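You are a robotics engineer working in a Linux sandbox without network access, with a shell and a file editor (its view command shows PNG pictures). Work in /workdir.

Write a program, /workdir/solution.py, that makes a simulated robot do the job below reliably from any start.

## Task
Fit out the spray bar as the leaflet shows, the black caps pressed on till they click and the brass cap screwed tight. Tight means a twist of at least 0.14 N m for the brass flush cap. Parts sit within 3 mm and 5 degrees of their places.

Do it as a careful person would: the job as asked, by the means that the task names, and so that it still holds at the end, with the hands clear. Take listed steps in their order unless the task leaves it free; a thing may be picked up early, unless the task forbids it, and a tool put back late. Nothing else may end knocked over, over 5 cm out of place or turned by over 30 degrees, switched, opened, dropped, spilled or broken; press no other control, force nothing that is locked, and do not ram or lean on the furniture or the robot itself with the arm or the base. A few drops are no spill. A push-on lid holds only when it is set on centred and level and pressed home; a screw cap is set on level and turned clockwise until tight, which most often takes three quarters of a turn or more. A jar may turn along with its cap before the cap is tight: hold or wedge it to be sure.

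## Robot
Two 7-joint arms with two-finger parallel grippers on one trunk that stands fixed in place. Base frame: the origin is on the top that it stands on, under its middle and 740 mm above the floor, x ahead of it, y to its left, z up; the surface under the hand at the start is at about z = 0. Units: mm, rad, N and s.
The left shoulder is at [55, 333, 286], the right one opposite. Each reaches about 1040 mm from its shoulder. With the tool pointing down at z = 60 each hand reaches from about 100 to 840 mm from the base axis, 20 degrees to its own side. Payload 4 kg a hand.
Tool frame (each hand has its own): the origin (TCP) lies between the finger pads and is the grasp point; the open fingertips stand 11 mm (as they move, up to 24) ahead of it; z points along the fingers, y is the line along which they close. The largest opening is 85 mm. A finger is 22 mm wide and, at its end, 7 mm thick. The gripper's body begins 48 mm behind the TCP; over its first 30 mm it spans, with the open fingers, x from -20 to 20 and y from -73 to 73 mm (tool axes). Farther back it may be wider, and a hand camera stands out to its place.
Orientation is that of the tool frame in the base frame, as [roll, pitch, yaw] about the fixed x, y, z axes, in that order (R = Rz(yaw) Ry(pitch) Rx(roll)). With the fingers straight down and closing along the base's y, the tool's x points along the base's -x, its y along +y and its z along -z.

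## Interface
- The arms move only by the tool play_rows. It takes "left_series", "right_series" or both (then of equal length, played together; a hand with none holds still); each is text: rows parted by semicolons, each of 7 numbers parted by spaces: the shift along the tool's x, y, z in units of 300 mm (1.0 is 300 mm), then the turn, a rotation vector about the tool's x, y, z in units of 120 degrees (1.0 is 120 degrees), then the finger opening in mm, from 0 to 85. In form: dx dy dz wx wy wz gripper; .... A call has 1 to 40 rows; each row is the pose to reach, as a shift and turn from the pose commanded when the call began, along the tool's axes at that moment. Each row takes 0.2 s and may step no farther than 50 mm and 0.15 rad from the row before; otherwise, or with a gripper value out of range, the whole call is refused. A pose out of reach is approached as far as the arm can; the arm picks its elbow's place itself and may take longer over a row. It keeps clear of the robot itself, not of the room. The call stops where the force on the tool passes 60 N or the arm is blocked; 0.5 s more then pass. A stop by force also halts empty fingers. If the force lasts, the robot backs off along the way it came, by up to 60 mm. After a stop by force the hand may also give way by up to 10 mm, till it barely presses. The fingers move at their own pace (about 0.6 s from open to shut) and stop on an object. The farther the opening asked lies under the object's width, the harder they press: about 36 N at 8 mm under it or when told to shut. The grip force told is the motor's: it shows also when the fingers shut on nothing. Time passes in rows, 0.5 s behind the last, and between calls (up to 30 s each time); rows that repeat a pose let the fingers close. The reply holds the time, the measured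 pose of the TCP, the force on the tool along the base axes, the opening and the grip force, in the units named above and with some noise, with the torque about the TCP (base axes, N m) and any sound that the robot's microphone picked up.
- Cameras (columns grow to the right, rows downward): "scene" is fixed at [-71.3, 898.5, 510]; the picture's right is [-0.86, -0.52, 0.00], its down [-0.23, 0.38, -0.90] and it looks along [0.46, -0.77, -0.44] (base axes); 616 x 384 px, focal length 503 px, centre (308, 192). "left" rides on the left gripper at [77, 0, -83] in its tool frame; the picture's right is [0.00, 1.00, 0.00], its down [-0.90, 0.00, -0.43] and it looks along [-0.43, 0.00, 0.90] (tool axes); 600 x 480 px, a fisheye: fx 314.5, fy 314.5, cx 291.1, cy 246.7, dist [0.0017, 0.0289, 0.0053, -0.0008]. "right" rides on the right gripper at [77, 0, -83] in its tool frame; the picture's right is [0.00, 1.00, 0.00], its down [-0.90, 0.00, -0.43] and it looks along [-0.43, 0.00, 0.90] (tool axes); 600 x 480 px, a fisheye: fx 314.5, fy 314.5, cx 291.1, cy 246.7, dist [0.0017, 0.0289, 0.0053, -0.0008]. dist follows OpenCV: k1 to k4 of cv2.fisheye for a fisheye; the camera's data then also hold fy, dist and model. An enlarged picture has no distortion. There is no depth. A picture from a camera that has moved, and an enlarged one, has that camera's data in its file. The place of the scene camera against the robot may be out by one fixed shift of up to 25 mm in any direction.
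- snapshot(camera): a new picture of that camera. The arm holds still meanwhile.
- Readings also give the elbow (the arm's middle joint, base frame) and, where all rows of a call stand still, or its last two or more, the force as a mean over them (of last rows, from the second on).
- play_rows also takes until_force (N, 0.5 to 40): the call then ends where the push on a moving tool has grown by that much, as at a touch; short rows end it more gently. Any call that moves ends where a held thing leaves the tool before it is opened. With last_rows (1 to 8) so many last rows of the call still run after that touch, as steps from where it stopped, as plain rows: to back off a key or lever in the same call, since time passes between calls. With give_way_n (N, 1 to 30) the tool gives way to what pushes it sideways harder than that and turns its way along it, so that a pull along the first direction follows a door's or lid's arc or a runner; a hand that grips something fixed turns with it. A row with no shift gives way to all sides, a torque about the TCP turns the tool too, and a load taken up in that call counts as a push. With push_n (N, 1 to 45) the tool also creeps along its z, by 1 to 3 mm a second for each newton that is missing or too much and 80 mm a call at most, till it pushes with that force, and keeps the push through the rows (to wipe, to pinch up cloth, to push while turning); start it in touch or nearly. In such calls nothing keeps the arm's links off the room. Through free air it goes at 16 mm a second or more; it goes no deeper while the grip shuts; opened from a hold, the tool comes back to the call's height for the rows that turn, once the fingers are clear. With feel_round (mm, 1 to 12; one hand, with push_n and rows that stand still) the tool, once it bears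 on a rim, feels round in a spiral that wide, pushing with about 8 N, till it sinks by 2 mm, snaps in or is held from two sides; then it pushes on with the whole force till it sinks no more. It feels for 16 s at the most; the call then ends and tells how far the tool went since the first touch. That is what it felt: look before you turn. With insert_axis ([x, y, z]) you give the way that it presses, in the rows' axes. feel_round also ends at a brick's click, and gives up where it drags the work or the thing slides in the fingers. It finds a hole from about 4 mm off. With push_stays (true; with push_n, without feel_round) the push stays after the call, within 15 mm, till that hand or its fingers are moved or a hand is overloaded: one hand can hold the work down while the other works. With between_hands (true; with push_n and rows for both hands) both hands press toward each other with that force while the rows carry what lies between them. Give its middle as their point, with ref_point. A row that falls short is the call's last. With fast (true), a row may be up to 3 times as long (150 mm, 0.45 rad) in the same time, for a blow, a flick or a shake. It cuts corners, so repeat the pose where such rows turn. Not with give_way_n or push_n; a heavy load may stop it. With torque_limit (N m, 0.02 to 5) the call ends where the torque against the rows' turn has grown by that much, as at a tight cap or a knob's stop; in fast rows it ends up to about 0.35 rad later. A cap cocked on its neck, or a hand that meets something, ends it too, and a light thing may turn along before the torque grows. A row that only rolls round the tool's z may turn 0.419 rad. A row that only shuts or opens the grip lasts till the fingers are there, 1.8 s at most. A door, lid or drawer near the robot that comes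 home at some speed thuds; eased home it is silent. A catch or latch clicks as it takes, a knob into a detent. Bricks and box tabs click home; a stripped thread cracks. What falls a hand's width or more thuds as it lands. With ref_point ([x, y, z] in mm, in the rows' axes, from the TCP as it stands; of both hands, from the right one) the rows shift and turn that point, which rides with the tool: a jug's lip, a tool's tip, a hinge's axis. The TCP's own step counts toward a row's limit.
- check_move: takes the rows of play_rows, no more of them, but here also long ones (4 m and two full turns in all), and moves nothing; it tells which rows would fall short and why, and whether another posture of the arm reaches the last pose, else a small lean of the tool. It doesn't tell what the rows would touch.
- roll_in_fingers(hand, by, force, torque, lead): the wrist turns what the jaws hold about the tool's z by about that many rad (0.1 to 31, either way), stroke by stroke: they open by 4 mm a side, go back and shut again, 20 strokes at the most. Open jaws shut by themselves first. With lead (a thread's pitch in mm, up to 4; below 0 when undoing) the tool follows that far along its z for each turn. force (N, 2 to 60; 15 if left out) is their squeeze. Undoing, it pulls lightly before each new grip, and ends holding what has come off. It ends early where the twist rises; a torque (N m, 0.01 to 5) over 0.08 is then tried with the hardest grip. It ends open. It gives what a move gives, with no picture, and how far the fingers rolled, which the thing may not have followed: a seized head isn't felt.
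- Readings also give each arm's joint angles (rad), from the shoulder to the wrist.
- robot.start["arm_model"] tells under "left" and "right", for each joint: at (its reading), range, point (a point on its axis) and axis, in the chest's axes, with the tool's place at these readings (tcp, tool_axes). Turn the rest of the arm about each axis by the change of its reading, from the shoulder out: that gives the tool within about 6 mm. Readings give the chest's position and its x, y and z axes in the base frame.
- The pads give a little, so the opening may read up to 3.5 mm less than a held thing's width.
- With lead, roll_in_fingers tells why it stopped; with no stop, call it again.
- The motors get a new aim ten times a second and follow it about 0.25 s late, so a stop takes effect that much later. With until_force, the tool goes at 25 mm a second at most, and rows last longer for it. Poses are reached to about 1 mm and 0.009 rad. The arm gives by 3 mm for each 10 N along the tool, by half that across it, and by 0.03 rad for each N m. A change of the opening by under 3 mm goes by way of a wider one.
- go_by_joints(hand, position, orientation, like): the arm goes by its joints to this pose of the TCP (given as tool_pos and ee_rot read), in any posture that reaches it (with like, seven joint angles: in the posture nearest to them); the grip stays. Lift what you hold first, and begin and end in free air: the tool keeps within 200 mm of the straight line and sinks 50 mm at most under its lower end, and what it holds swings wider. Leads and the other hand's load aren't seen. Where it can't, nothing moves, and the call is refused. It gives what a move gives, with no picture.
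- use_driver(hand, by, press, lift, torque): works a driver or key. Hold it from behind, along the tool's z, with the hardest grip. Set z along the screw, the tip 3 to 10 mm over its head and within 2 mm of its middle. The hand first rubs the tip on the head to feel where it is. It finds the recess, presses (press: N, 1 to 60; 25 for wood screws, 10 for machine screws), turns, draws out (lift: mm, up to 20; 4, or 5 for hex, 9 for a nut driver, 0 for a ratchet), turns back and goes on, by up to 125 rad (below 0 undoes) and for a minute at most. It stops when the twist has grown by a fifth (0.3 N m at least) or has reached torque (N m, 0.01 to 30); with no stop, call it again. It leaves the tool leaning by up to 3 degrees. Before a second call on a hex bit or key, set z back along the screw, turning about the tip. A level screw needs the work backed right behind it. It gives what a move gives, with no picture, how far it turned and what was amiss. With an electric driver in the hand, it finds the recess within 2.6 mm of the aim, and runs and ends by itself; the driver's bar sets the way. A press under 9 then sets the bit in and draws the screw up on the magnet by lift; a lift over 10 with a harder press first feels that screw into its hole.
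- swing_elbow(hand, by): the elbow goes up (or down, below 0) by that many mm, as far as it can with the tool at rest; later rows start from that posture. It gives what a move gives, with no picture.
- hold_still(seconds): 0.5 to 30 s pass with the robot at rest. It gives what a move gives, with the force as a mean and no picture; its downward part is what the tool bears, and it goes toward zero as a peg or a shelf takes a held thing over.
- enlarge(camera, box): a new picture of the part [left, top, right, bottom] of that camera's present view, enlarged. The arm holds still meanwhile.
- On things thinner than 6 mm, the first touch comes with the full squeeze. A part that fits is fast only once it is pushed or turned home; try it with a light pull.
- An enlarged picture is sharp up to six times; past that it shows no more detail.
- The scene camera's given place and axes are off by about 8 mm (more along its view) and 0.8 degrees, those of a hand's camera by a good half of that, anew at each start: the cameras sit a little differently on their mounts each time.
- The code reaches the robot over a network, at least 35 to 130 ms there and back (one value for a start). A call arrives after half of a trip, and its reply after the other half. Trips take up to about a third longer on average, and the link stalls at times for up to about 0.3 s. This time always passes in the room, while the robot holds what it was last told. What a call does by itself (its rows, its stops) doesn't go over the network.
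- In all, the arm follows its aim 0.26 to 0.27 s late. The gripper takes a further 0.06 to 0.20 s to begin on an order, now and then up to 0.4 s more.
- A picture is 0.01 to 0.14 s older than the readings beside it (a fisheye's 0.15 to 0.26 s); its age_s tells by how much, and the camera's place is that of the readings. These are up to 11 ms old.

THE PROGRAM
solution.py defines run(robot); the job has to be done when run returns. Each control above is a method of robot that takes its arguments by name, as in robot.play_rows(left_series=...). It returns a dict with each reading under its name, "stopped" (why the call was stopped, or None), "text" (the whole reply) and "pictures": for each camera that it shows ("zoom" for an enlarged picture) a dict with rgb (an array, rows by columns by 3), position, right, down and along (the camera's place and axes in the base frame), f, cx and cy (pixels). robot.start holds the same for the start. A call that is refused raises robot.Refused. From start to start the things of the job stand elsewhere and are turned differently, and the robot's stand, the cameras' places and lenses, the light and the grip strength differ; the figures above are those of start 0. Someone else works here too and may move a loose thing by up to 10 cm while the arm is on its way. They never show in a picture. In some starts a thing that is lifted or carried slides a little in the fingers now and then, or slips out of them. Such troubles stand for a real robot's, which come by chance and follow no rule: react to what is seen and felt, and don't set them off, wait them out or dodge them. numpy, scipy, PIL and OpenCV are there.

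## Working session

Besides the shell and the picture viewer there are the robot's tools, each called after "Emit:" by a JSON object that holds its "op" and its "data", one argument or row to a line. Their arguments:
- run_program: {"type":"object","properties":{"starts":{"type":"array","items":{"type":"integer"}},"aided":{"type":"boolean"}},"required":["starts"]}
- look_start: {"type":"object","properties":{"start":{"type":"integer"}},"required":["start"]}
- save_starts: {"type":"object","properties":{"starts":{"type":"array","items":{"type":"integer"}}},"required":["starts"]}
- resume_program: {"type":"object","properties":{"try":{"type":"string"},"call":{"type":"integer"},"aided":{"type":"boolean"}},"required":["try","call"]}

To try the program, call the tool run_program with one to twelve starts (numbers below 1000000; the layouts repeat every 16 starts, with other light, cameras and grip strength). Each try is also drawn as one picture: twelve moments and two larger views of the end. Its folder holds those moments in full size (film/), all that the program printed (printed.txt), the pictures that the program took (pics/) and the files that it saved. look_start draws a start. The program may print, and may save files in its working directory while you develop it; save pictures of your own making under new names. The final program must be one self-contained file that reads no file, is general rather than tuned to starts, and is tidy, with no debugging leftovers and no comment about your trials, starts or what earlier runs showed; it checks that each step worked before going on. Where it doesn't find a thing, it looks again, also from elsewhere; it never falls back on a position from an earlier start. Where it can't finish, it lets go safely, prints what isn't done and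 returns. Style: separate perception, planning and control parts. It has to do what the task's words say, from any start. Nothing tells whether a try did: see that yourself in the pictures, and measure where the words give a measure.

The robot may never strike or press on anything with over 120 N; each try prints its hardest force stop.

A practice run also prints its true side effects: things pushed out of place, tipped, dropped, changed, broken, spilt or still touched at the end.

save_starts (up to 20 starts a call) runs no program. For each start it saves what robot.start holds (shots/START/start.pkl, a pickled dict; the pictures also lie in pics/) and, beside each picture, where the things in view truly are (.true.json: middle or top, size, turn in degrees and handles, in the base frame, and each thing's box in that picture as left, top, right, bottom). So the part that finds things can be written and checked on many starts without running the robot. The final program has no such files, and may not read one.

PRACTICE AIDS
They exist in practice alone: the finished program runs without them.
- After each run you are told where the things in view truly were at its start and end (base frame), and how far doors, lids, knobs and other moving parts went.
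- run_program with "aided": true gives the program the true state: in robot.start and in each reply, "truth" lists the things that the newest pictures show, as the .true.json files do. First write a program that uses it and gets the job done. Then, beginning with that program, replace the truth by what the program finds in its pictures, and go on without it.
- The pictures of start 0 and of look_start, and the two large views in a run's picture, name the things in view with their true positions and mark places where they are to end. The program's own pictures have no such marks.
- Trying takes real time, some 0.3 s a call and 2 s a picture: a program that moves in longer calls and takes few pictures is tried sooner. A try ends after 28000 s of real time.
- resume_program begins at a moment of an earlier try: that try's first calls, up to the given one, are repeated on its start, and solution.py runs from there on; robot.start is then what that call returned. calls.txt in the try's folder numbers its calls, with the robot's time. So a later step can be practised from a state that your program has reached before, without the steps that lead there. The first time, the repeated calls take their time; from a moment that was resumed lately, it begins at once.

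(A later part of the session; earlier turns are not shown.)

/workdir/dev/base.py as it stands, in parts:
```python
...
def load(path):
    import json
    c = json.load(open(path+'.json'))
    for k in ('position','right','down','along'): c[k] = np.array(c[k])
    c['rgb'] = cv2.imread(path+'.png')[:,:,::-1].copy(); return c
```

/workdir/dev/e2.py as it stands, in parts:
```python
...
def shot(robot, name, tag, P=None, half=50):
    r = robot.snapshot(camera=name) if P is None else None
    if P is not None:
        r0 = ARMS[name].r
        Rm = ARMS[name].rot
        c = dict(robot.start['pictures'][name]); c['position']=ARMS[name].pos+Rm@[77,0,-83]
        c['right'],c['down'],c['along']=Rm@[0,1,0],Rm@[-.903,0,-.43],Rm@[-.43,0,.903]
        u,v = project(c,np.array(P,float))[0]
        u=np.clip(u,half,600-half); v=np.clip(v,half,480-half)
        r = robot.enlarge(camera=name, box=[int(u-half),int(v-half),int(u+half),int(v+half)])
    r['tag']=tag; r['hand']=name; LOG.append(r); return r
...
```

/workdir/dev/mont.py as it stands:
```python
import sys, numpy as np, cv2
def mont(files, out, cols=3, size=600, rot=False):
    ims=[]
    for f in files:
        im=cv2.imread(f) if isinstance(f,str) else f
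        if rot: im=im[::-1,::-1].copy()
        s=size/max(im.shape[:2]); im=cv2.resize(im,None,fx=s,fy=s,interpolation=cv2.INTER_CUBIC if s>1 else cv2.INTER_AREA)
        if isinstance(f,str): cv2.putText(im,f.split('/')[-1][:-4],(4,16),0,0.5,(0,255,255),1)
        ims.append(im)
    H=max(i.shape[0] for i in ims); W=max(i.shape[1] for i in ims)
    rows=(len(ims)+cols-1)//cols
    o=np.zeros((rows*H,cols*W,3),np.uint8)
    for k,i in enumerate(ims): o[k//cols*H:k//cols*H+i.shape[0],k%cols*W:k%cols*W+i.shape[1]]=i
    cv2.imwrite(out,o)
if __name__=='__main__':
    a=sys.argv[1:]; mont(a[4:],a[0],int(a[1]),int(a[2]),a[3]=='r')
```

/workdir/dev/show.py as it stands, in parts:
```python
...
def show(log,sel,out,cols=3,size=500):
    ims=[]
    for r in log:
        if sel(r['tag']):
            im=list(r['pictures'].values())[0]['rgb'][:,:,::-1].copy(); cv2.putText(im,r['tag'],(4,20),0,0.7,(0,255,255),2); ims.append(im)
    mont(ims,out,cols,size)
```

View /workdir/view/a.png

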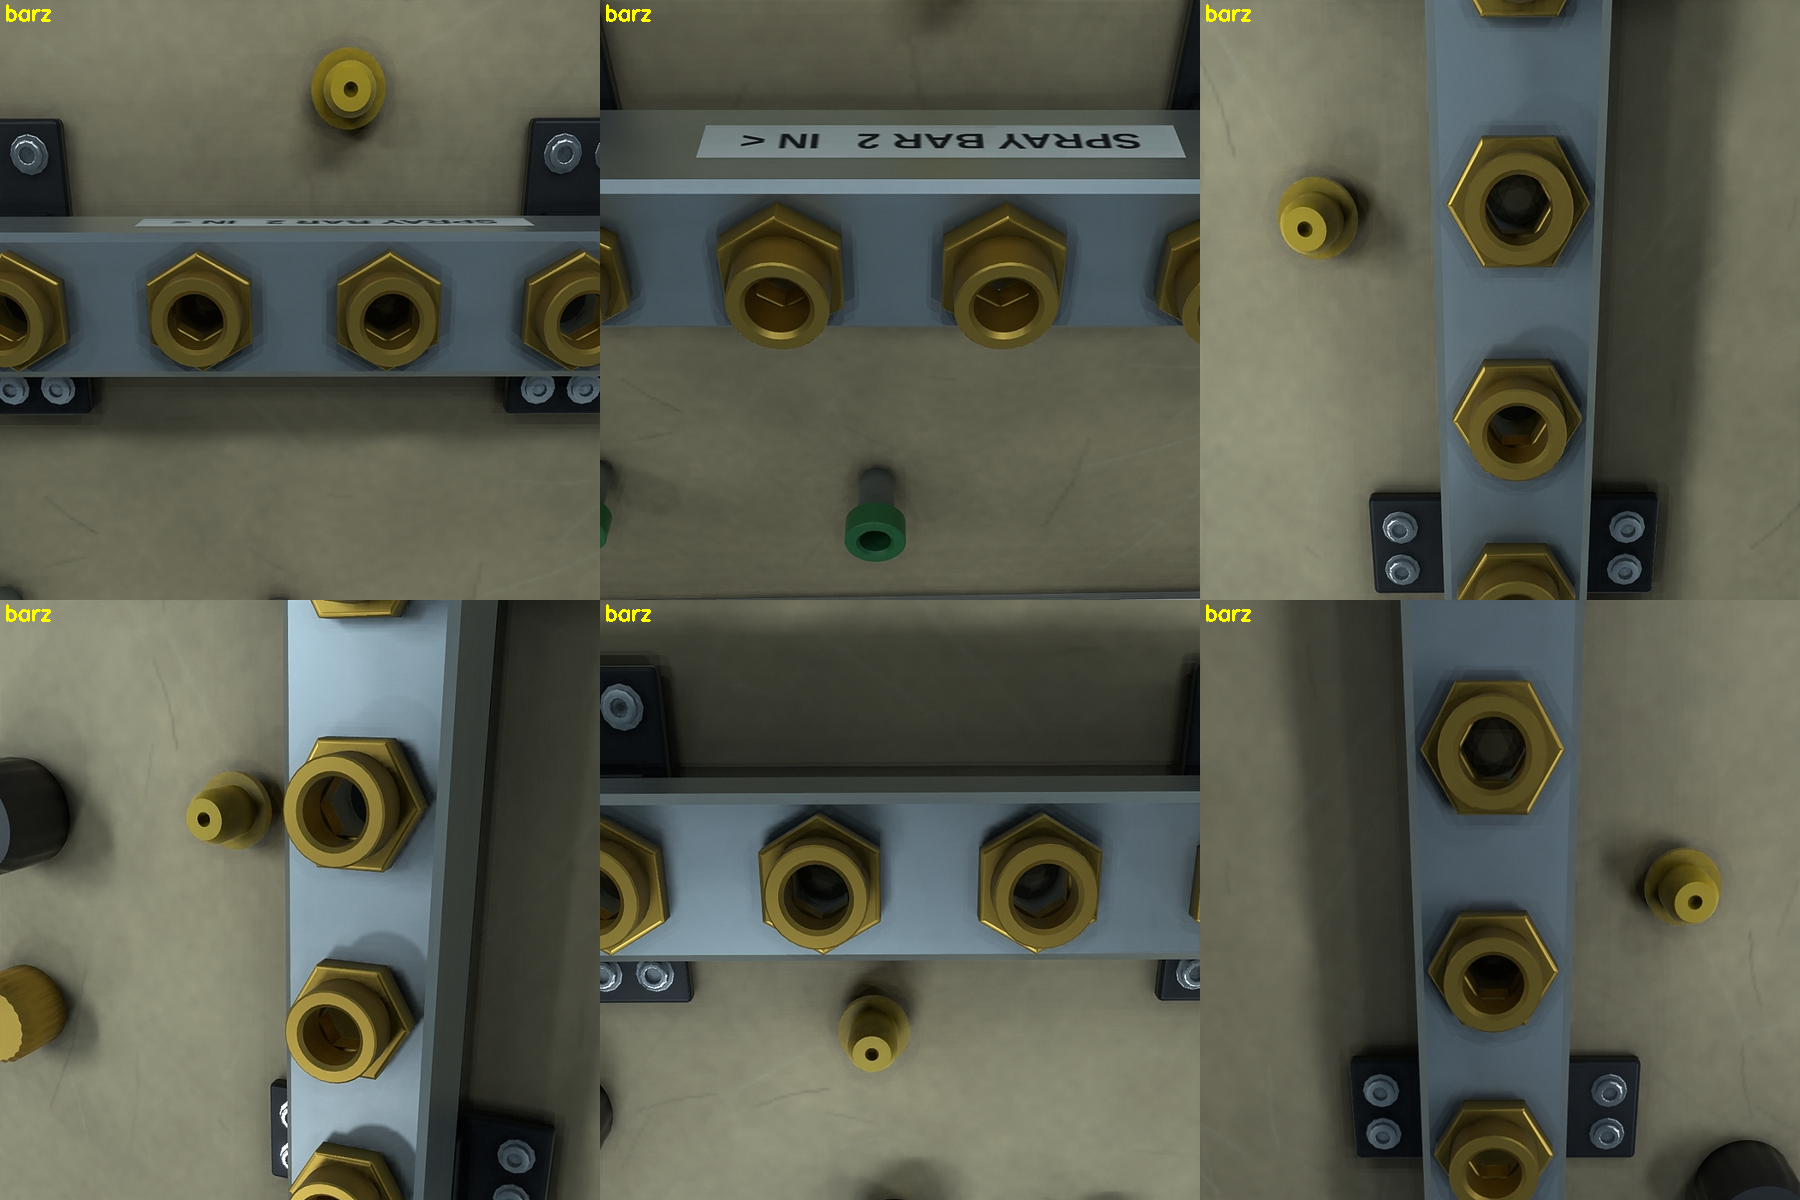

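```bash
cd /workdir/dev; cat > geo.py <<'EOF'
import numpy as np, cv2, pickle
from scipy.spatial.transform import Rotation as Rot
from scipy.optimize import least_squares

def turn(v): return Rot.from_rotvec(v).as_matrix()
class View:
    def __init__(s, pic, mount=np.zeros(6)):
        s.pic=pic; s.rgb=pic['rgb']
        u,_,vt=np.linalg.svd(np.array([pic['right'],pic['down'],pic['along']]).T)
        s.R0=u@vt; s.p0=np.array(pic['position'],float)
        s.f=np.array([pic['f'],pic.get('fy',pic['f'])]); s.c=np.array([pic['cx'],pic['cy']])-0.5
        s.dist=pic.get('dist') if pic.get('model')=='fisheye' else None
        s.remount(mount)
    def remount(s,m):
        s.p=s.p0+s.R0@m[:3]; s.R=s.R0@turn(m[3:]); return s
    def project(s,P):
        q=(np.atleast_2d(P)-s.p)@s.R
        if s.dist is None: return s.c+s.f*q[:,:2]/q[:,2:]
        r=np.hypot(q[:,0],q[:,1])+1e-9; t=np.arctan2(r,q[:,2]); k=s.dist
        td=t*(1+k[0]*t**2+k[1]*t**4+k[2]*t**6+k[3]*t**8)
        return s.c+s.f*q[:,:2]*(td/r)[:,None]
    def rays(s,uv):
        q=(np.atleast_2d(uv)-s.c)/s.f
        if s.dist is None: d=np.c_[q,np.ones(len(q))]
        else:
            td=np.hypot(*q.T)+1e-12; t=td.copy(); k=s.dist
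            for _ in range(10): t=td/(1+k[0]*t**2+k[1]*t**4+k[2]*t**6+k[3]*t**8)
            d=np.c_[q*(np.sin(t)/td)[:,None],np.cos(t)]
        return d/np.linalg.norm(d,axis=1)[:,None]@s.R.T
    def onplane(s,uv,z):
        d=s.rays(uv); return s.p+d*((z-s.p[2])/d[:,2])[:,None]
def lathe(profile,n=36,phase=0):
    a=np.arange(n)*2*np.pi/n+phase
    return np.vstack([np.c_[r*np.cos(a),r*np.sin(a),np.full(n,z)] for r,z in profile])
def outline(view,pieces,count=80):
    """returns index pairs & weights into stacked verts, normals"""
    hulls=[];off=0
    for P in pieces:
        uv=view.project(P); idx=cv2.convexHull(uv.astype(np.float32),returnPoints=False)[:,0]
        a=uv[idx]; e=np.roll(a,-1,0)-a; L=np.linalg.norm(e,axis=1)+1e-9
        n=np.c_[e[:,1],-e[:,0]]/L[:,None]
        hulls.append((idx+off,a,e,L,n)); off+=len(P)
    step=max(h[3].sum() for h in hulls)/count
    out=[]
    for h in hulls:
        idx,a,e,L,n=h; cum=np.r_[0,np.cumsum(L)]; s=np.arange(step/2,cum[-1],step)
        k=np.searchsorted(cum,s)-1; w=(s-cum[k])/L[k]; uv=a[k]+e[k]*w[:,None]
        keep=np.ones(len(s),bool)
        for o in hulls:
            if o is not h: keep&=(uv@o[4].T-(o[1]*o[4]).sum(1)).max(1)>0
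        out.append((idx[k][keep],np.roll(idx,-1)[k][keep],w[keep],uv[keep],n[k][keep]))
    return [np.concatenate(x) for x in zip(*out)]
def edges(img,like,uv,n,reach,d=2):
    t=np.arange(-reach-d,reach+d+.01,.5); q=(uv[:,None]+t[None,:,None]*n[:,None]).astype(np.float32)
    C=cv2.remap(img,q[...,0],q[...,1],cv2.INTER_LINEAR); L=cv2.remap(like,q[...,0],q[...,1],cv2.INTER_LINEAR)
    k=int(2*d)
    g=np.linalg.norm(C[:,k+2:len(t)-k+2]-C[:,k-2:len(t)-k-2],axis=2)
    gate=np.clip(L[:,:-2*k]-L[:,2*k:],0,1); s=np.sqrt(g)*gate
    j=s[:,1:-1].argmax(1)+1; i=np.arange(len(uv))
    a,b,c=s[i,j-1],s[i,j],s[i,j+1]
    sub=np.clip(.5*(a-c)/np.minimum(a-2*b+c,-1e-6),-1,1)
    h,w=like.shape
    ok=(gate[i,j]>.4)&(q[:,[0,-1]].min((1,2))>1)&(q[:,[0,-1],0].max(1)<w-2)&(q[:,[0,-1],1].max(1)<h-2)
    return t[j+k]+.5*sub,ok
EOF
cat > cal1.py <<'EOF'
from geo import *
import sys
L=pickle.load(open('../runs/003_start8/log.pkl','rb'))
tag=sys.argv[1]
V=[(r['hand'],View(list(r['pictures'].values())[0])) for r in L if r['tag']==tag]
for h,v in V:
    v.img=cv2.GaussianBlur(v.rgb.astype(np.float32),(0,0),.6); f=v.img+4
    v.like=np.clip((np.log((f[...,0]+f[...,1])/2/f[...,2])-.35)/.35,0,1).astype(np.float32)
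def model(x):
    X,Y,yaw,pitch,af,z0,z1,r,z2=x[:9]
    R=turn([0,0,yaw]); hr=af/2/np.cos(np.pi/6)
    P=[lathe([(hr,z0),(hr,z1)],6),lathe([(r,z1),(r,z2-.7),(r-.7,z2)])]
    return [[(p+[0,(k-2)*pitch,0])@R.T+[X,Y,0] for p in P] for k in range(5)]
def mounts(x): return {'left':x[9:15],'right':x[15:21]}
x=np.r_[312.5,108,0,48,26,56,60,11,70,np.zeros(12)]
for it,reach in enumerate((6,5,4,3,2,1.5,1,1,1)):
    obs=[]; M=model(x)
    for h,v in V:
        v.remount(mounts(x)[h]); o=[]
        for k in range(5):
            i,j,w,uv,n=outline(v,M[k],50); sc=v.f[0]/np.linalg.norm(M[k][0][0]-v.p)
            t,ok=edges(v.img,v.like,uv,n,max(2,np.ceil(reach*sc)))
            off=k*sum(len(p) for p in M[0])
            o.append((i[ok]+off,j[ok]+off,w[ok],(uv+t[:,None]*n)[ok],n[ok]/sc))
        obs.append([np.concatenate(a) for a in zip(*o)])
    def res(x,split=False):
        P=np.vstack(sum(model(x),[])); out=[]
        for (h,v),(i,j,w,uv,n) in zip(V,obs):
            v.remount(mounts(x)[h]); out.append(((v.project(P[i]*(1-w[:,None])+P[j]*w[:,None])-uv)*n).sum(1))
        return out if split else np.r_[np.concatenate(out),(x[3:9]-[48,26,56,60,11,70])*(3 if it<4 else .01)]
    x=least_squares(res,x,loss='cauchy',f_scale=reach/6,x_scale='jac',max_nfev=15).x
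np.set_printoptions(precision=3,suppress=True,linewidth=150)
print(x[:9],x[9:15],x[15:],sep='\n')
for (h,v),r,o in zip(V,res(x,True),obs):
    n=o[4]/np.linalg.norm(o[4],axis=1)[:,None]; ok=abs(r)<1
    print(h,len(r),'%.3f'%np.median(abs(r)),np.linalg.lstsq(n[ok],r[ok],rcond=None)[0])
pickle.dump(x,open('cal8.pkl','wb'))
EOF
time python3 cal1.py bar; python3 cal1.py barz
```

```text
[314.711 103.521   0.006  45.924  23.539  47.185  54.096  10.062  63.834]
[-1.052  1.94  11.819 -0.     0.005 -0.005]
[-3.143 -2.196 12.839 -0.005  0.006 -0.001]
right 253 0.495 [-0.25  -0.389]
right 269 0.208 [ 0.093 -0.03 ]
right 252 0.518 [-0.187 -0.525]
right 254 0.348 [-0.273 -0.256]
right 226 0.272 [-0.037  0.222]
right 226 0.261 [-0.028 -0.034]
right 236 0.398 [-0.075  0.3  ]
right 253 0.363 [0.207 0.234]
right 255 0.361 [0.438 0.103]
right 251 0.312 [ 0.092 -0.068]
left 252 0.309 [0.017 0.088]
left 267 0.220 [ 0.154 -0.049]
left 253 0.258 [ 0.186 -0.052]
left 250 0.284 [0.206 0.234]
left 246 0.265 [0.125 0.058]
left 260 0.242 [0.04 0.04]
left 259 0.493 [-0.491  0.282]
left 254 0.386 [-0.243 -0.241]
left 253 0.454 [-0.314 -0.508]
left 255 0.366 [-0.023 -0.159]
[314.96  103.699  -0.012  46.081  24.347  47.712  52.951  10.139  63.647]
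[-0.663  2.808 12.964  0.006 -0.001  0.012]
[-2.871 -2.19  13.595 -0.002 -0.     0.017]
right 160 0.308 [-0.282 -0.35 ]
right 138 0.229 [0.104 0.029]
right 135 0.177 [ 0.052 -0.239]
right 177 0.400 [-0.345 -0.216]
right 135 0.185 [-0.157  0.178]
right 134 0.263 [-0.064 -0.044]
right 140 0.561 [-0.168  0.63 ]
right 183 0.207 [0.047 0.292]
right 126 0.246 [ 0.38  -0.038]
right 202 0.185 [ 0.039 -0.004]
left 161 0.259 [0.165 0.263]
left 140 0.226 [ 0.17  -0.152]
left 137 0.228 [0.225 0.152]
left 175 0.209 [0.185 0.295]
left 140 0.216 [-0.054  0.034]
left 143 0.205 [ 0.019 -0.012]
left 126 0.803 [-0.722  0.315]
left 177 0.567 [-0.601 -0.341]
left 130 0.763 [-0.461 -0.834]
left 203 0.176 [-0.074 -0.096]
real	0m3.202s
user	0m5.700s
sys	0m0.208s
```

```bash
cd /workdir/dev; cat >> cal1.py <<'EOF'
from mont import mont
ims=[]; M=model(x)
for q in (0,1,5,6,8,16):
    h,v=V[q]; im=v.rgb[:,:,::-1].copy()
    for k in range(5):
        for p in outline(v,M[k],50)[3]: cv2.circle(im,tuple(np.round(p*8).astype(int)),8,(0,0,255),-1,16,3)
    for p in obs[q][3]: cv2.circle(im,tuple(np.round(p*8).astype(int)),8,(0,255,0),-1,16,3)
    ims.append(im)
mont(ims,'../view/a.png',3,600)
EOF
sed -i 's/enumerate((6,5,4,3,2,1.5,1,1,1))/enumerate((7,7,6,6,5,5,4,4,3,3,2,2,1.5,1,1,1))/' cal1.py; python3 cal1.py barz | head -8
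```

```text
[314.949 103.697  -0.012  46.071  24.348  47.789  52.947  10.127  63.662]
[-0.646  2.809 13.034  0.006 -0.001  0.011]
[-2.881 -2.214 13.656 -0.002  0.     0.016]
right 160 0.306 [-0.28  -0.345]
right 138 0.251 [0.115 0.048]
right 135 0.179 [ 0.052 -0.24 ]
right 177 0.401 [-0.336 -0.21 ]
right 135 0.183 [-0.155  0.075]
```

View /workdir/view/a.png

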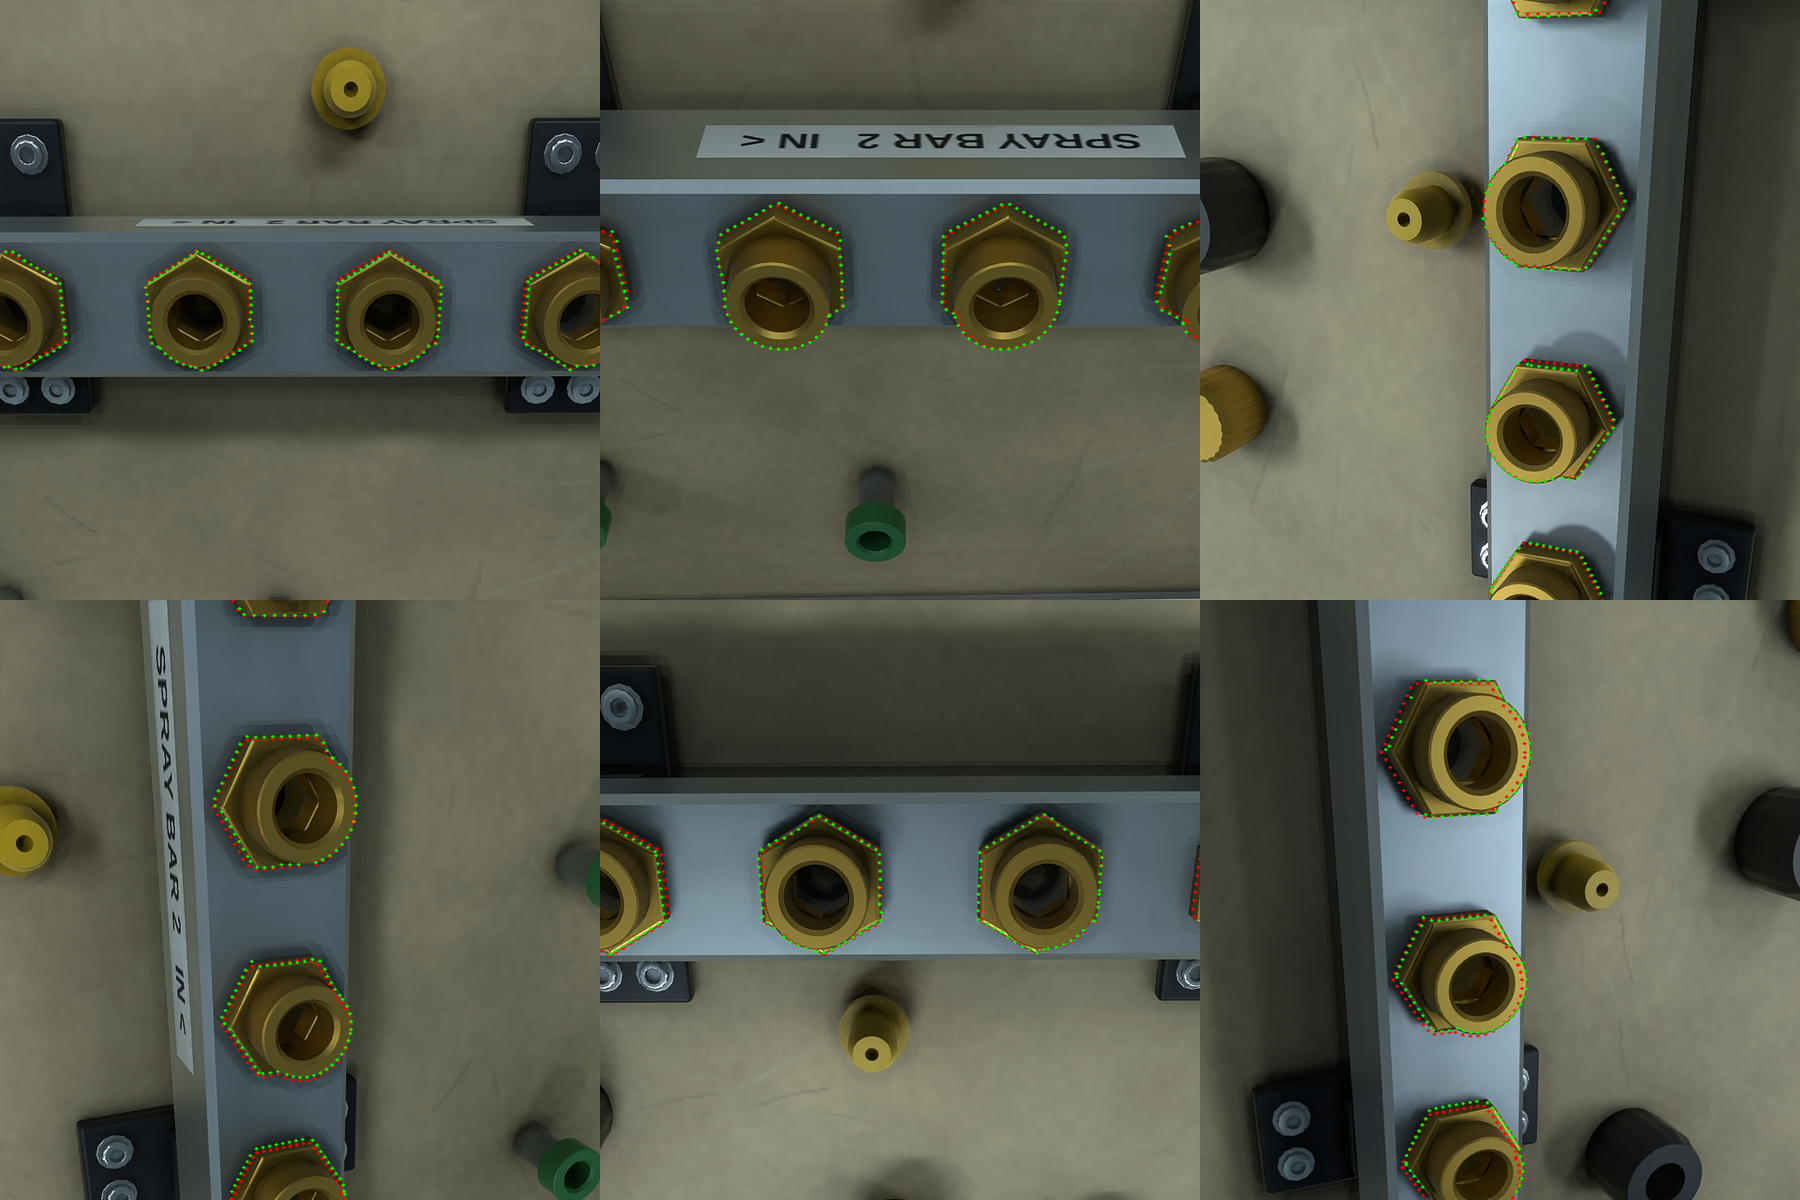

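```bash
cd /workdir/dev; cat > cal2.py <<'EOF'
from geo import *
import sys
np.set_printoptions(precision=3,suppress=True,linewidth=150)
L=pickle.load(open('../runs/003_start8/log.pkl','rb'))
V=[(r['hand'],View(list(r['pictures'].values())[0])) for r in L if r['tag'] in sys.argv[1].split(',')]
FREE=sys.argv[2]
for h,v in V:
    v.img=cv2.GaussianBlur(v.rgb.astype(np.float32),(0,0),.6); f=v.img+4; v.f0=v.f.copy(); v.c0=v.c.copy()
    v.like=np.clip((np.log((f[...,0]+f[...,1])/2/f[...,2])-.35)/.35,0,1).astype(np.float32)
def model(x):
    X,Y,yaw,pitch,af,z0,z1,r,z2=x[:9]
    R=turn([0,0,yaw]); hr=af/2/np.cos(np.pi/6)
    P=[lathe([(hr,z0),(hr,z1)],6),lathe([(r,z1),(r,z2-.7),(r-.7,z2)])]
    return [[(p+[0,(k-2)*pitch,0])@R.T+[X,Y,0] for p in P] for k in range(5)]
def setv(x,h,v):
    m=x[9:21] if h=='left' else x[21:33]
    v.remount(m[:6]); v.f=v.f0*(1+m[6]); 
    v.c=v.c0+m[7:9]*v.f0/314
    v.p=v.p+m[9:12]
x=np.r_[314.9,103.7,0,46,24.3,47.7,53,10.1,63.6,np.zeros(24)]; x[9:12]=[-.6,2.8,13]; x[21:24]=[-2.9,-2.2,13.6]
w0=np.zeros(33)
for o in (9,21):
    w0[o+6]=0 if 'f' in FREE else 1e5; w0[o+7:o+9]=0.01 if 'c' in FREE else 1e3; w0[o+9:o+12]=0.1 if 't' in FREE else 1e3
for it,reach in enumerate((3,2,2,1.5,1.5,1.5)):
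    obs=[]; M=model(x)
    for h,v in V:
        setv(x,h,v); o=[]
        for k in range(5):
            i,j,w,uv,n=outline(v,M[k],50); sc=v.f[0]/np.linalg.norm(M[k][0][0]-v.p)
            t,ok=edges(v.img,v.like,uv,n,max(2,np.ceil(reach*sc)))
            off=k*sum(len(p) for p in M[0])
            o.append((i[ok]+off,j[ok]+off,w[ok],(uv+t[:,None]*n)[ok],n[ok]/sc))
        obs.append([np.concatenate(a) for a in zip(*o)])
    def res(x,split=False):
        P=np.vstack(sum(model(x),[])); out=[]
        for (h,v),(i,j,w,uv,n) in zip(V,obs):
            setv(x,h,v); out.append(((v.project(P[i]*(1-w[:,None])+P[j]*w[:,None])-uv)*n).sum(1))
        return out if split else np.r_[np.concatenate(out),w0*x]
    x=least_squares(res,x,loss='soft_l1',f_scale=.3,x_scale='jac',max_nfev=30).x
print(x[:9],x[9:21],x[21:],sep='\n')
R=res(x,True); print('med',np.median(abs(np.concatenate(R))))
if len(sys.argv)>3:
  P=np.vstack(sum(model(x),[]))
  for (h,v),r,(i,j,w,uv,n) in zip(V,R,obs):
    setv(x,h,v); Q=P[i]*(1-w[:,None])+P[j]*w[:,None]; C=np.r_[x[:2],58]
    f=lambda y:((v.project((Q-C)@turn([0,0,y[3]]).T+C+y[:3])-uv)*n).sum(1)
    s=least_squares(f,np.zeros(4),loss='soft_l1',f_scale=.2)
    print(h,len(r),'%.3f -> %.3f'%(np.median(abs(r)),np.median(abs(s.fun))),s.x)
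EOF
python3 cal2.py bar n; python3 cal2.py bar f; python3 cal2.py bar t;  python3 cal2.py bar ftc v;  python3 cal2.py barz ftc v
```

```text
[314.742 103.412   0.005  45.629  23.304  47.589  54.373  10.108  63.506]
[-1.255  1.222 12.875 -0.003  0.006 -0.005 -0.     0.     0.     0.     0.    -0.   ]
[-2.893 -2.879 14.026 -0.007  0.005 -0.001 -0.    -0.     0.    -0.    -0.     0.   ]
med 0.3458249327342299
[314.747 103.754   0.006  46.398  23.702  47.269  54.067  10.244  63.425]
[-1.209  1.197 14.034 -0.006  0.006 -0.005 -0.019  0.     0.     0.     0.    -0.   ]
[-2.979 -2.841 14.073 -0.01   0.005 -0.002 -0.015 -0.     0.    -0.    -0.     0.   ]
med 0.3499488055346556
[314.74  103.459   0.007  45.65   23.383  47.615  54.158  10.16   63.366]
[-1.075  0.663 12.523 -0.005  0.006 -0.007 -0.    -0.     0.     0.309  0.29  -0.393]
[-1.75  -2.513 14.26  -0.004  0.001 -0.004  0.    -0.     0.    -0.311 -0.29   0.393]
med 0.2959477685222399
[314.74  103.426   0.006  45.58   23.362  47.656  54.134  10.146  63.379]
[-1.138  0.711 12.603 -0.01  -0.002 -0.007  0.001 -2.686  1.621  0.32   0.283 -0.384]
[-1.773 -2.399 14.053 -0.007 -0.001 -0.003  0.002 -0.695  1.163 -0.321 -0.285  0.383]
med 0.29505921066664587
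right 253 0.298 -> 0.292 [0.008 0.073 0.154 0.001]
right 269 0.328 -> 0.294 [-0.092 -0.243 -0.319  0.   ]
right 254 0.293 -> 0.265 [0.047 0.029 0.251 0.002]
right 257 0.248 -> 0.223 [ 0.165 -0.051 -0.027 -0.   ]
right 225 0.291 -> 0.279 [ 0.001  0.042  0.063 -0.001]
right 225 0.325 -> 0.288 [-0.347 -0.272 -0.672  0.003]
right 234 0.307 -> 0.233 [ 0.289  0.163 -0.224 -0.003]
right 256 0.345 -> 0.346 [-0.042  0.022  0.086  0.001]
right 254 0.300 -> 0.250 [-0.034 -0.022  0.451 -0.   ]
right 253 0.349 -> 0.333 [-0.019  0.014 -0.125 -0.002]
left 254 0.297 -> 0.223 [-0.065  0.166 -0.021  0.001]
left 269 0.262 -> 0.306 [-0.149  0.016 -0.057 -0.   ]
left 254 0.277 -> 0.238 [0.236 0.021 0.283 0.001]
left 252 0.279 -> 0.213 [ 0.052 -0.097 -0.471  0.   ]
left 251 0.337 -> 0.197 [ 0.323  0.009 -0.014  0.001]
left 260 0.239 -> 0.259 [ 0.079  0.048 -0.071  0.001]
left 258 0.310 -> 0.242 [-0.156 -0.282  0.086 -0.002]
left 253 0.277 -> 0.252 [-0.031  0.031  0.334  0.   ]
left 254 0.259 -> 0.220 [-0.137 -0.21  -0.017 -0.   ]
left 252 0.328 -> 0.325 [-0.056  0.125 -0.313 -0.001]
[314.568 105.173   0.009  49.853  26.315  46.525  52.312  11.123  63.139]
[-1.207  0.405 14.993  0.011  0.006 -0.009 -0.081 -0.199 -9.699  0.325  0.242 -0.44 ]
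[-2.736 -2.388 15.982  0.014  0.01  -0.004 -0.077  1.784 -9.591 -0.325 -0.243  0.439]
med 0.22243885011690023
right 158 0.214 -> 0.158 [-0.247 -0.043  0.367  0.001]
right 137 0.431 -> 0.317 [-0.145 -0.429 -0.189  0.002]
right 135 0.097 -> 0.164 [ 0.091  0.041  0.711 -0.001]
right 177 0.257 -> 0.168 [ 0.374 -0.069 -0.365 -0.002]
right 137 0.233 -> 0.225 [ 0.028 -0.071 -0.351 -0.001]
right 134 0.259 -> 0.250 [-0.526 -0.241 -0.822  0.006]
right 138 0.383 -> 0.186 [ 0.685  0.075 -0.676 -0.004]
right 176 0.206 -> 0.177 [ 0.058 -0.078  0.037 -0.001]
right 126 0.220 -> 0.182 [-0.039  0.26   0.811  0.003]
right 199 0.224 -> 0.222 [-0.051  0.019  0.091  0.   ]
left 158 0.182 -> 0.177 [-0.057  0.129  0.43  -0.   ]
left 140 0.304 -> 0.298 [-0.178 -0.044 -0.146 -0.001]
left 137 0.109 -> 0.156 [ 0.144  0.147  0.943 -0.001]
left 177 0.190 -> 0.149 [ 0.063 -0.028 -0.405  0.001]
left 139 0.321 -> 0.153 [0.374 0.026 0.371 0.001]
left 141 0.222 -> 0.220 [ 0.052  0.005 -0.175  0.003]
left 141 0.287 -> 0.332 [-0.79   0.075 -1.253 -0.007]
left 176 0.188 -> 0.197 [-0.077  0.151 -0.118 -0.   ]
left 132 0.210 -> 0.220 [ 0.09  -0.181  1.082  0.002]
left 200 0.190 -> 0.189 [-0.021  0.017 -0.025  0.   ]
```

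```bash
cd /workdir/dev; cat >> cal2.py <<'EOF'
from mont import mont
ims=[]; M=model(x)
for q in (0,1,5,6,8,16):
    h,v=V[q]; setv(x,h,v); s=3; c=v.project(np.r_[x[0],x[1],58])[0]; o=np.round(c-100).astype(int)
    im=cv2.resize(cv2.getRectSubPix(v.rgb[:,:,::-1].copy(),(200,200),tuple(o+99.5)),None,fx=s,fy=s,interpolation=cv2.INTER_CUBIC)
    im=cv2.convertScaleAbs(im,alpha=1.5)
    for p in outline(v,M[2],50)[3]: cv2.circle(im,tuple(np.round(((p-o+.5)*s-.5)*8).astype(int)),12,(0,0,255),-1,16,3)
    for p in obs[q][3]: cv2.circle(im,tuple(np.round(((p-o+.5)*s-.5)*8).astype(int)),12,(0,255,0),-1,16,3)
    ims.append(im)
mont(ims,'../view/a.png',3,600)
EOF
python3 cal2.py barz t; python3 -c "
import pickle
L=pickle.load(open('../runs/003_start8/log.pkl','rb'))
for r in L[:4]: print(r['text'],{k:v for k,v in list(r['pictures'].values())[0].items() if k!='rgb'})"
```

```text
[314.554 103.644   0.006  46.13   24.318  48.035  53.674  10.437  63.399]
[-1.402  1.364 11.412 -0.002  0.007 -0.006 -0.    -0.     0.     0.313  0.301 -0.392]
[-2.135 -1.737 13.244 -0.001  0.002 -0.003 -0.     0.     0.    -0.312 -0.301  0.391]
med 0.2155211332680487
taken {'position': array([261. ,  86.3, 293.1]), 'right': array([-0.0018,  1.    ,  0.0017]), 'down': array([9.025e-01, 9.000e-04, 4.305e-01]), 'along': array([ 0.4305,  0.0024, -0.9025]), 'f': 314.5, 'cx': 291.1, 'cy': 246.7, 'fy': 314.5, 'dist': array([ 0.0017,  0.0289,  0.0053, -0.0008]), 'model': 'fisheye', 'age_s': 0.22}
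2.97 times; it has an f, cx and cy of its own {'position': array([260.9,  86.3, 293.1]), 'right': array([-0.0019,  1.    ,  0.0017]), 'down': array([0.9026, 0.001 , 0.4305]), 'along': array([ 0.4305,  0.0024, -0.9026]), 'f': 932.6, 'cx': 310.6, 'cy': 532.3, 'age_s': 0.227}
taken {'position': array([194.1,  85. , 228.9]), 'right': array([-0.0034,  1.    ,  0.0012]), 'down': array([0.665 , 0.0013, 0.7469]), 'along': array([ 0.7469,  0.0033, -0.665 ]), 'f': 314.5, 'cx': 291.1, 'cy': 246.7, 'fy': 314.5, 'dist': array([ 0.0017,  0.0289,  0.0053, -0.0008]), 'model': 'fisheye', 'age_s': 0.234}
2.98 times; it has an f, cx and cy of its own {'position': array([194.1,  85. , 228.9]), 'right': array([-0.0034,  1.    ,  0.0012]), 'down': array([0.665 , 0.0013, 0.7469]), 'along': array([ 0.7469,  0.0033, -0.665 ]), 'f': 937.2, 'cx': 307.1, 'cy': 519.0, 'age_s': 0.251}
```

View /workdir/view/a.png

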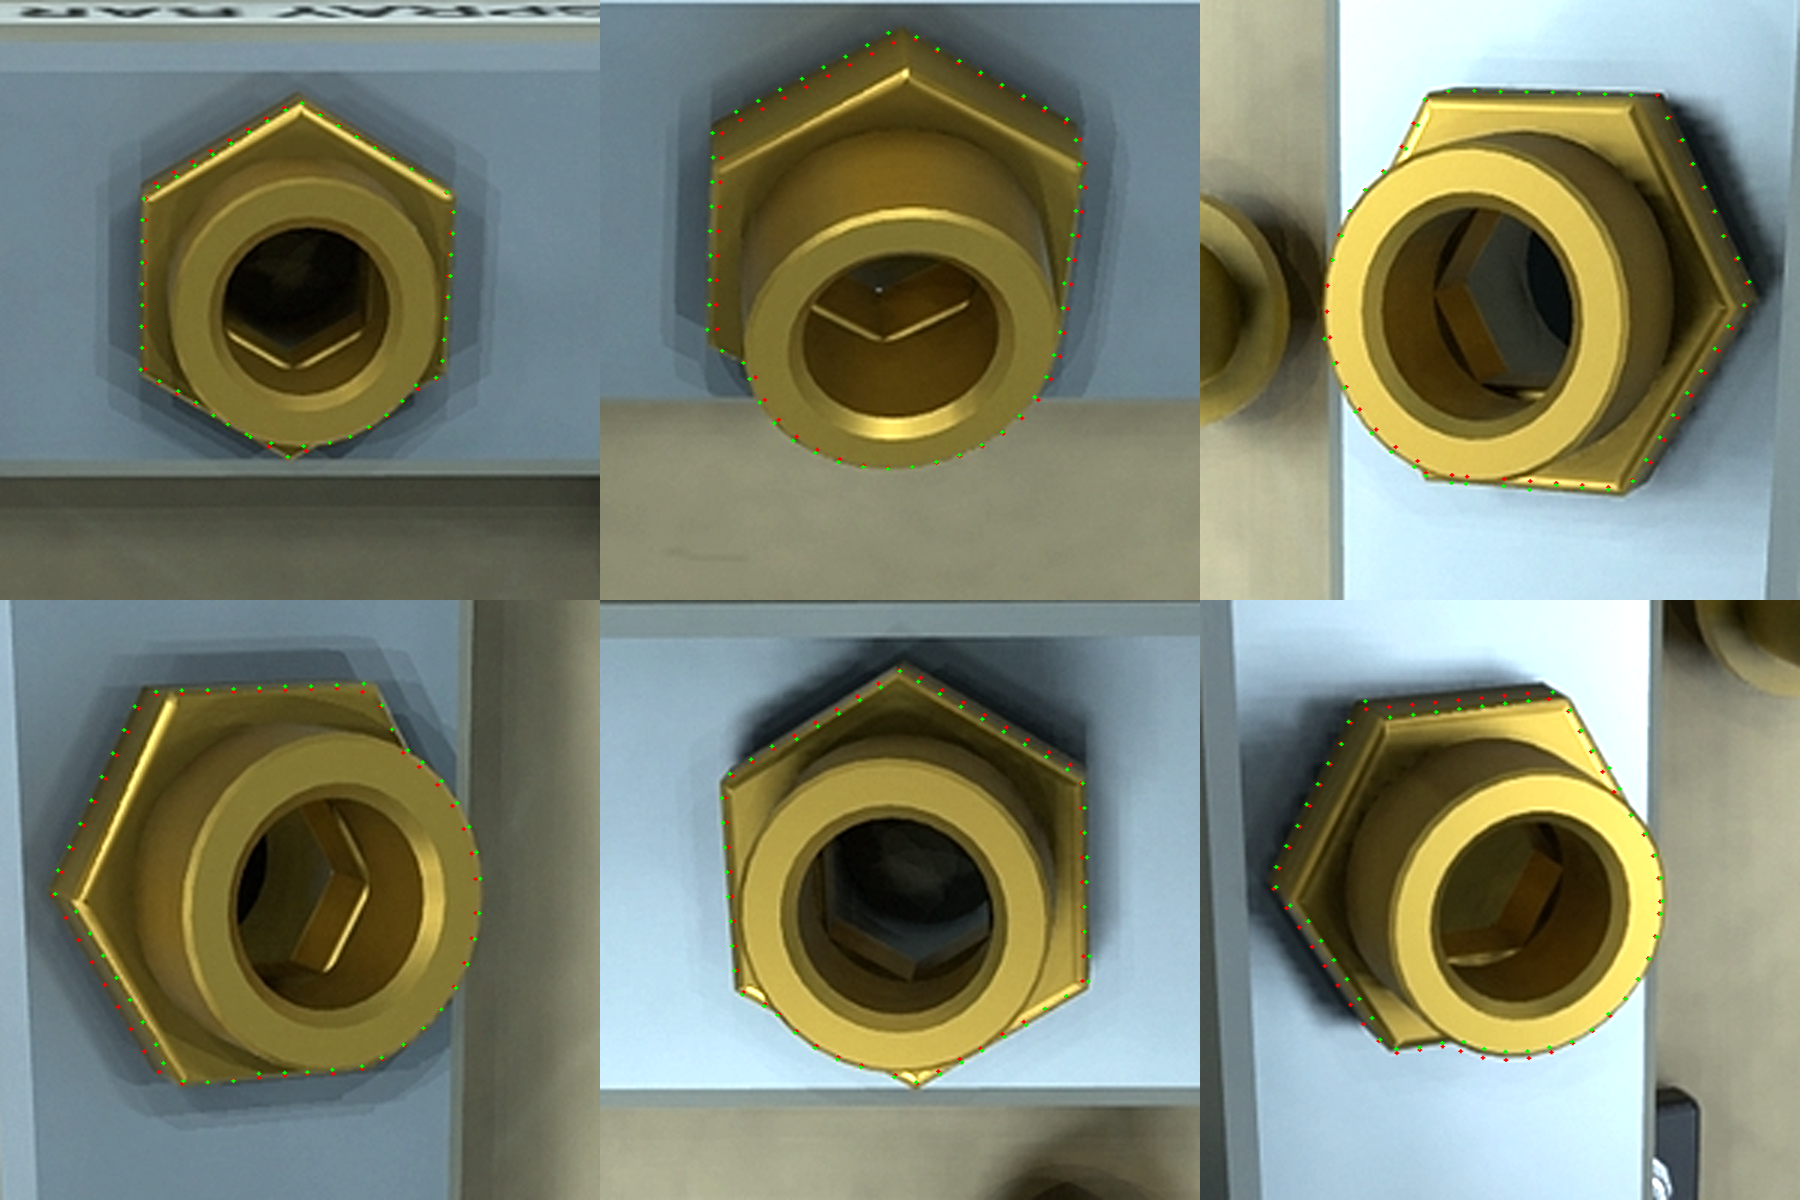

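```bash
cd /workdir/dev; cat > cal3.py <<'EOF'
from geo import *
import sys
np.set_printoptions(precision=3,suppress=True,linewidth=150)
L=pickle.load(open('../runs/003_start8/log.pkl','rb'))
V=[(r['hand'],View(list(r['pictures'].values())[0])) for r in L if r['tag'] in sys.argv[1].split(',')]
m0={'left':np.r_[-1.4,1.36,11.4,-.002,.007,-.006],'right':np.r_[-2.1,-1.7,13.2,-.001,.002,-.003]}
RINGS=[(10.9,-.7),(10.2,0),(7.7,0),(6.7,-1)]
a=np.arange(60)*2*np.pi/60; U=np.c_[np.cos(a),np.sin(a),0*a]
def prep(v):
    g=np.log(cv2.GaussianBlur(v.rgb.astype(np.float32),(0,0),.7)[...,:2].sum(2)+20)
    v.gx=cv2.Sobel(g,-1,1,0)/8; v.gy=cv2.Sobel(g,-1,0,1)/8
def score(v,C,rings,shifts):
    s=0
    for r,z in rings:
        P=C+U*r+[0,0,z]; uv=v.project(P); t=np.roll(uv,1,0)-np.roll(uv,-1,0); n=np.c_[t[:,1],-t[:,0]]/np.linalg.norm(t,axis=1)[:,None]
        q=(uv[None]+shifts[:,None]).astype(np.float32)
        g=cv2.remap(v.gx,q[...,0],q[...,1],1)*n[:,0]+cv2.remap(v.gy,q[...,0],q[...,1],1)*n[:,1]
        s=s+np.sqrt(abs(g)).mean(1)
    return s
def ring(v,C):
    sc=v.f[0]/np.linalg.norm(C-v.p); best=np.zeros(2)
    for span,st in ((2.5*sc,.7),(1,.1)):
        k=np.arange(-span,span+1e-6,st); S=best+np.stack(np.meshgrid(k,k),-1).reshape(-1,2)
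        s=score(v,C,RINGS,S); best=S[s.argmax()]
    return v.project(C)[0]+best,s.max()
x=np.r_[314.55,103.64,.006,46.1,63.4,m0['left'],m0['right'],0,0,0,0]
def ports(x): return np.array([[x[0]-np.sin(x[2])*x[3]*k,x[1]+np.cos(x[2])*x[3]*k,x[4]] for k in range(-2,3)])
def setv(x,h,v):
    v.remount(x[5:11] if h=='left' else x[11:17]); v.p=v.p+x[17:20]*(.5 if h=='left' else -.5); v.f=v.f0*(1+x[20])
for h,v in V: prep(v); v.f0=v.f.copy()
for it in range(2):
    obs=[]
    for h,v in V:
        setv(x,h,v)
        for k,C in enumerate(ports(x)):
            uv=v.project(C+U*11)
            if uv.min()>0 and uv[:,0].max()<600 and uv[:,1].max()<v.rgb.shape[0]: obs.append((h,v,k,*ring(v,C)))
    def res(x):
        P=ports(x); out=[]
        for h,v,k,uv,s in obs:
            setv(x,h,v); out.append((v.project(P[k])[0]-uv)*np.linalg.norm(P[k]-v.p)/v.f[0])
        return np.r_[np.concatenate(out),x[20]*float(sys.argv[2])]
    s=least_squares(res,x,loss='soft_l1',f_scale=.2,x_scale='jac'); x=s.x
print(x[:5],x[5:11],x[11:17],x[17:],sep='\n'); print(np.median(abs(s.fun)),len(obs))
R=s.fun[:-1].reshape(-1,2)
for h,v in V: print(h,' '.join('%d:%5.2f %5.2f'%(o[2],*r) for o,r in zip(obs,R) if o[1] is v))
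if 'z' in sys.argv[1]:
  for z in (0,-1):
    rr=np.arange(5,13,.1); p=0
    for h,v,k,uv,s in obs:
        setv(x,h,v); C=ports(x)[k]; p=p+np.array([score(v,C,[(r,z)],(uv-v.project(C)))[0] for r in rr])
    p/=len(obs); print(z,[(round(rr[i],1),round(p[i],3)) for i in range(1,len(rr)-1) if p[i]>max(p[i-1],p[i+1])])
EOF
python3 cal3.py barz 1000;python3 cal3.py bar 1000; python3 cal3.py bar,barz 0 | head -5
```

```text
[314.438 103.598   0.016  46.026  63.486]
[-1.48   1.617 10.904 -0.001  0.01  -0.016]
[-2.058 -1.366 12.613  0.     0.003 -0.012]
[ 0.632  0.615 -0.691 -0.   ]
0.09014301640195913 48
right 1: 0.04  0.09 2:-0.12  0.02
right 1: 0.37  0.12 2: 0.40  0.18
right 1: 0.05 -0.01 2:-0.01  0.00
right 0:-0.07  0.00 1:-0.08 -0.19 2:-0.07 -0.27
right 1: 0.02  0.11 2:-0.14  0.09
right 1:-0.07 -0.07 2: 0.07 -0.34
right 1:-0.15  0.18 2:-0.13  0.28
right 0: 0.05  0.12 1: 0.12 -0.10 2: 0.05  0.06
right 1:-0.09 -0.30 2: 0.09 -0.09
right 0: 0.00 -0.08 1:-0.04  0.06 2: 0.02  0.02 3: 0.01 -0.09
left 1:-0.33  0.11 2:-0.20  0.08
left 1: 0.02  0.03 2:-0.06  0.13
left 1:-0.05 -0.21 2:-0.21 -0.18
left 1: 0.24  0.15 2: 0.24  0.04 3: 0.16  0.14
left 1: 0.42 -0.09 2: 0.38 -0.09
left 1: 0.09 -0.03 2:-0.01 -0.03
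left 1:-0.24  0.15 2:-0.16  0.22
left 1:-0.06 -0.11 2: 0.07 -0.01 3: 0.09  0.01
left 1:-0.14 -0.22 2:-0.05 -0.02
left 0: 0.06  0.10 1:-0.09 -0.14 2: 0.02  0.10 3: 0.04 -0.19
0 [(np.float64(6.5), np.float64(0.389)), (np.float64(7.6), np.float64(0.33)), (np.float64(10.2), np.float64(0.279)), (np.float64(10.5), np.float64(0.3)), (np.float64(12.0), np.float64(0.165))]
-1 [(np.float64(6.5), np.float64(0.499)), (np.float64(7.5), np.float64(0.252)), (np.float64(10.5), np.float64(0.301)), (np.float64(12.0), np.float64(0.172))]
[314.451 103.652   0.007  46.22   63.582]
[-1.014  1.313  9.641 -0.005  0.006 -0.007]
[-1.762 -1.219 11.784 -0.001  0.001 -0.003]
[ 0.754  0.641 -0.913 -0.   ]
0.1345970626812766 97
right 0:-0.05  0.04 1:-0.18  0.05 2: 0.11  0.19 3: 0.03  0.08 4:-0.13  0.05
right 0: 0.08  0.09 1: 0.18  0.21 2: 0.30  0.27 3: 0.27  0.21 4: 0.38  0.13
right 0: 0.04  0.08 1: 0.22 -0.06 2:-0.16  0.05 3: 0.17 -0.16 4:-0.04 -0.43
right 0:-0.16 -0.06 1:-0.04 -0.10 2:-0.28 -0.19 3:-0.15 -0.38 4:-0.20 -0.34
right 0: 0.07  0.14 1:-0.05  0.18 2: 0.01  0.02 3: 0.05  0.09
right 0: 0.06 -0.26 1:-0.06 -0.39 2: 0.19 -0.40 3: 0.17 -0.09
right 0:-0.03  0.38 1:-0.13  0.28 2:-0.18  0.30 3:-0.26  0.13
right 0:-0.12  0.35 1: 0.27  0.10 2:-0.01 -0.09 3: 0.13  0.27 4:-0.10  0.09
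right 0:-0.14 -0.02 1:-0.06 -0.29 2: 0.14 -0.19 3: 0.11 -0.18 4: 0.06 -0.26
right 0:-0.06  0.17 1:-0.00 -0.12 2: 0.00 -0.10 3: 0.05 -0.24 4:-0.14 -0.04
left 0:-0.30  0.45 1:-0.33  0.16 2:-0.10  0.17 3:-0.27 -0.07 4:-0.30  0.07
left 0: 0.01 -0.15 1:-0.19  0.01 2:-0.12 -0.04 3:-0.17 -0.03 4:-0.11  0.10
left 0:-0.10 -0.34 1: 0.16 -0.07 2:-0.08 -0.19 3:-0.15 -0.40 4:-0.40 -0.74
left 0: 0.14  0.00 1: 0.40 -0.07 2: 0.27  0.16 3: 0.22  0.22 4: 0.12  0.79
left 0: 0.38  0.10 1: 0.35 -0.05 2: 0.64  0.14 3: 0.62  0.17 4: 0.17  0.56
left 0: 0.08 -0.07 1: 0.11  0.07 2: 0.06  0.08 3:-0.02 -0.03 4:-0.47  0.36
left 0:-0.22  0.23 1:-0.06  0.15 2:-0.05  0.09 3:-0.08  0.24 4:-0.14  0.30
left 0:-0.10 -0.10 1: 0.01 -0.16 2: 0.20 -0.05 3:-0.04  0.01 4: 0.47  0.01
left 0:-0.16 -0.10 1:-0.20 -0.14 2: 0.00 -0.18 3: 0.02 -0.04 4:-0.06  0.09
left 0: 0.07 -0.13 1: 0.13 -0.34 2: 0.13 -0.33 3: 0.47 -0.19 4:-0.01 -0.30
[314.52  103.829   0.007  46.626  63.455]
[-1.163  1.39  10.43  -0.006  0.006 -0.007]
[-2.064 -1.556 12.498 -0.004  0.002 -0.003]
[ 0.694  0.554 -0.883 -0.011]
0.12767882733561556 145
```

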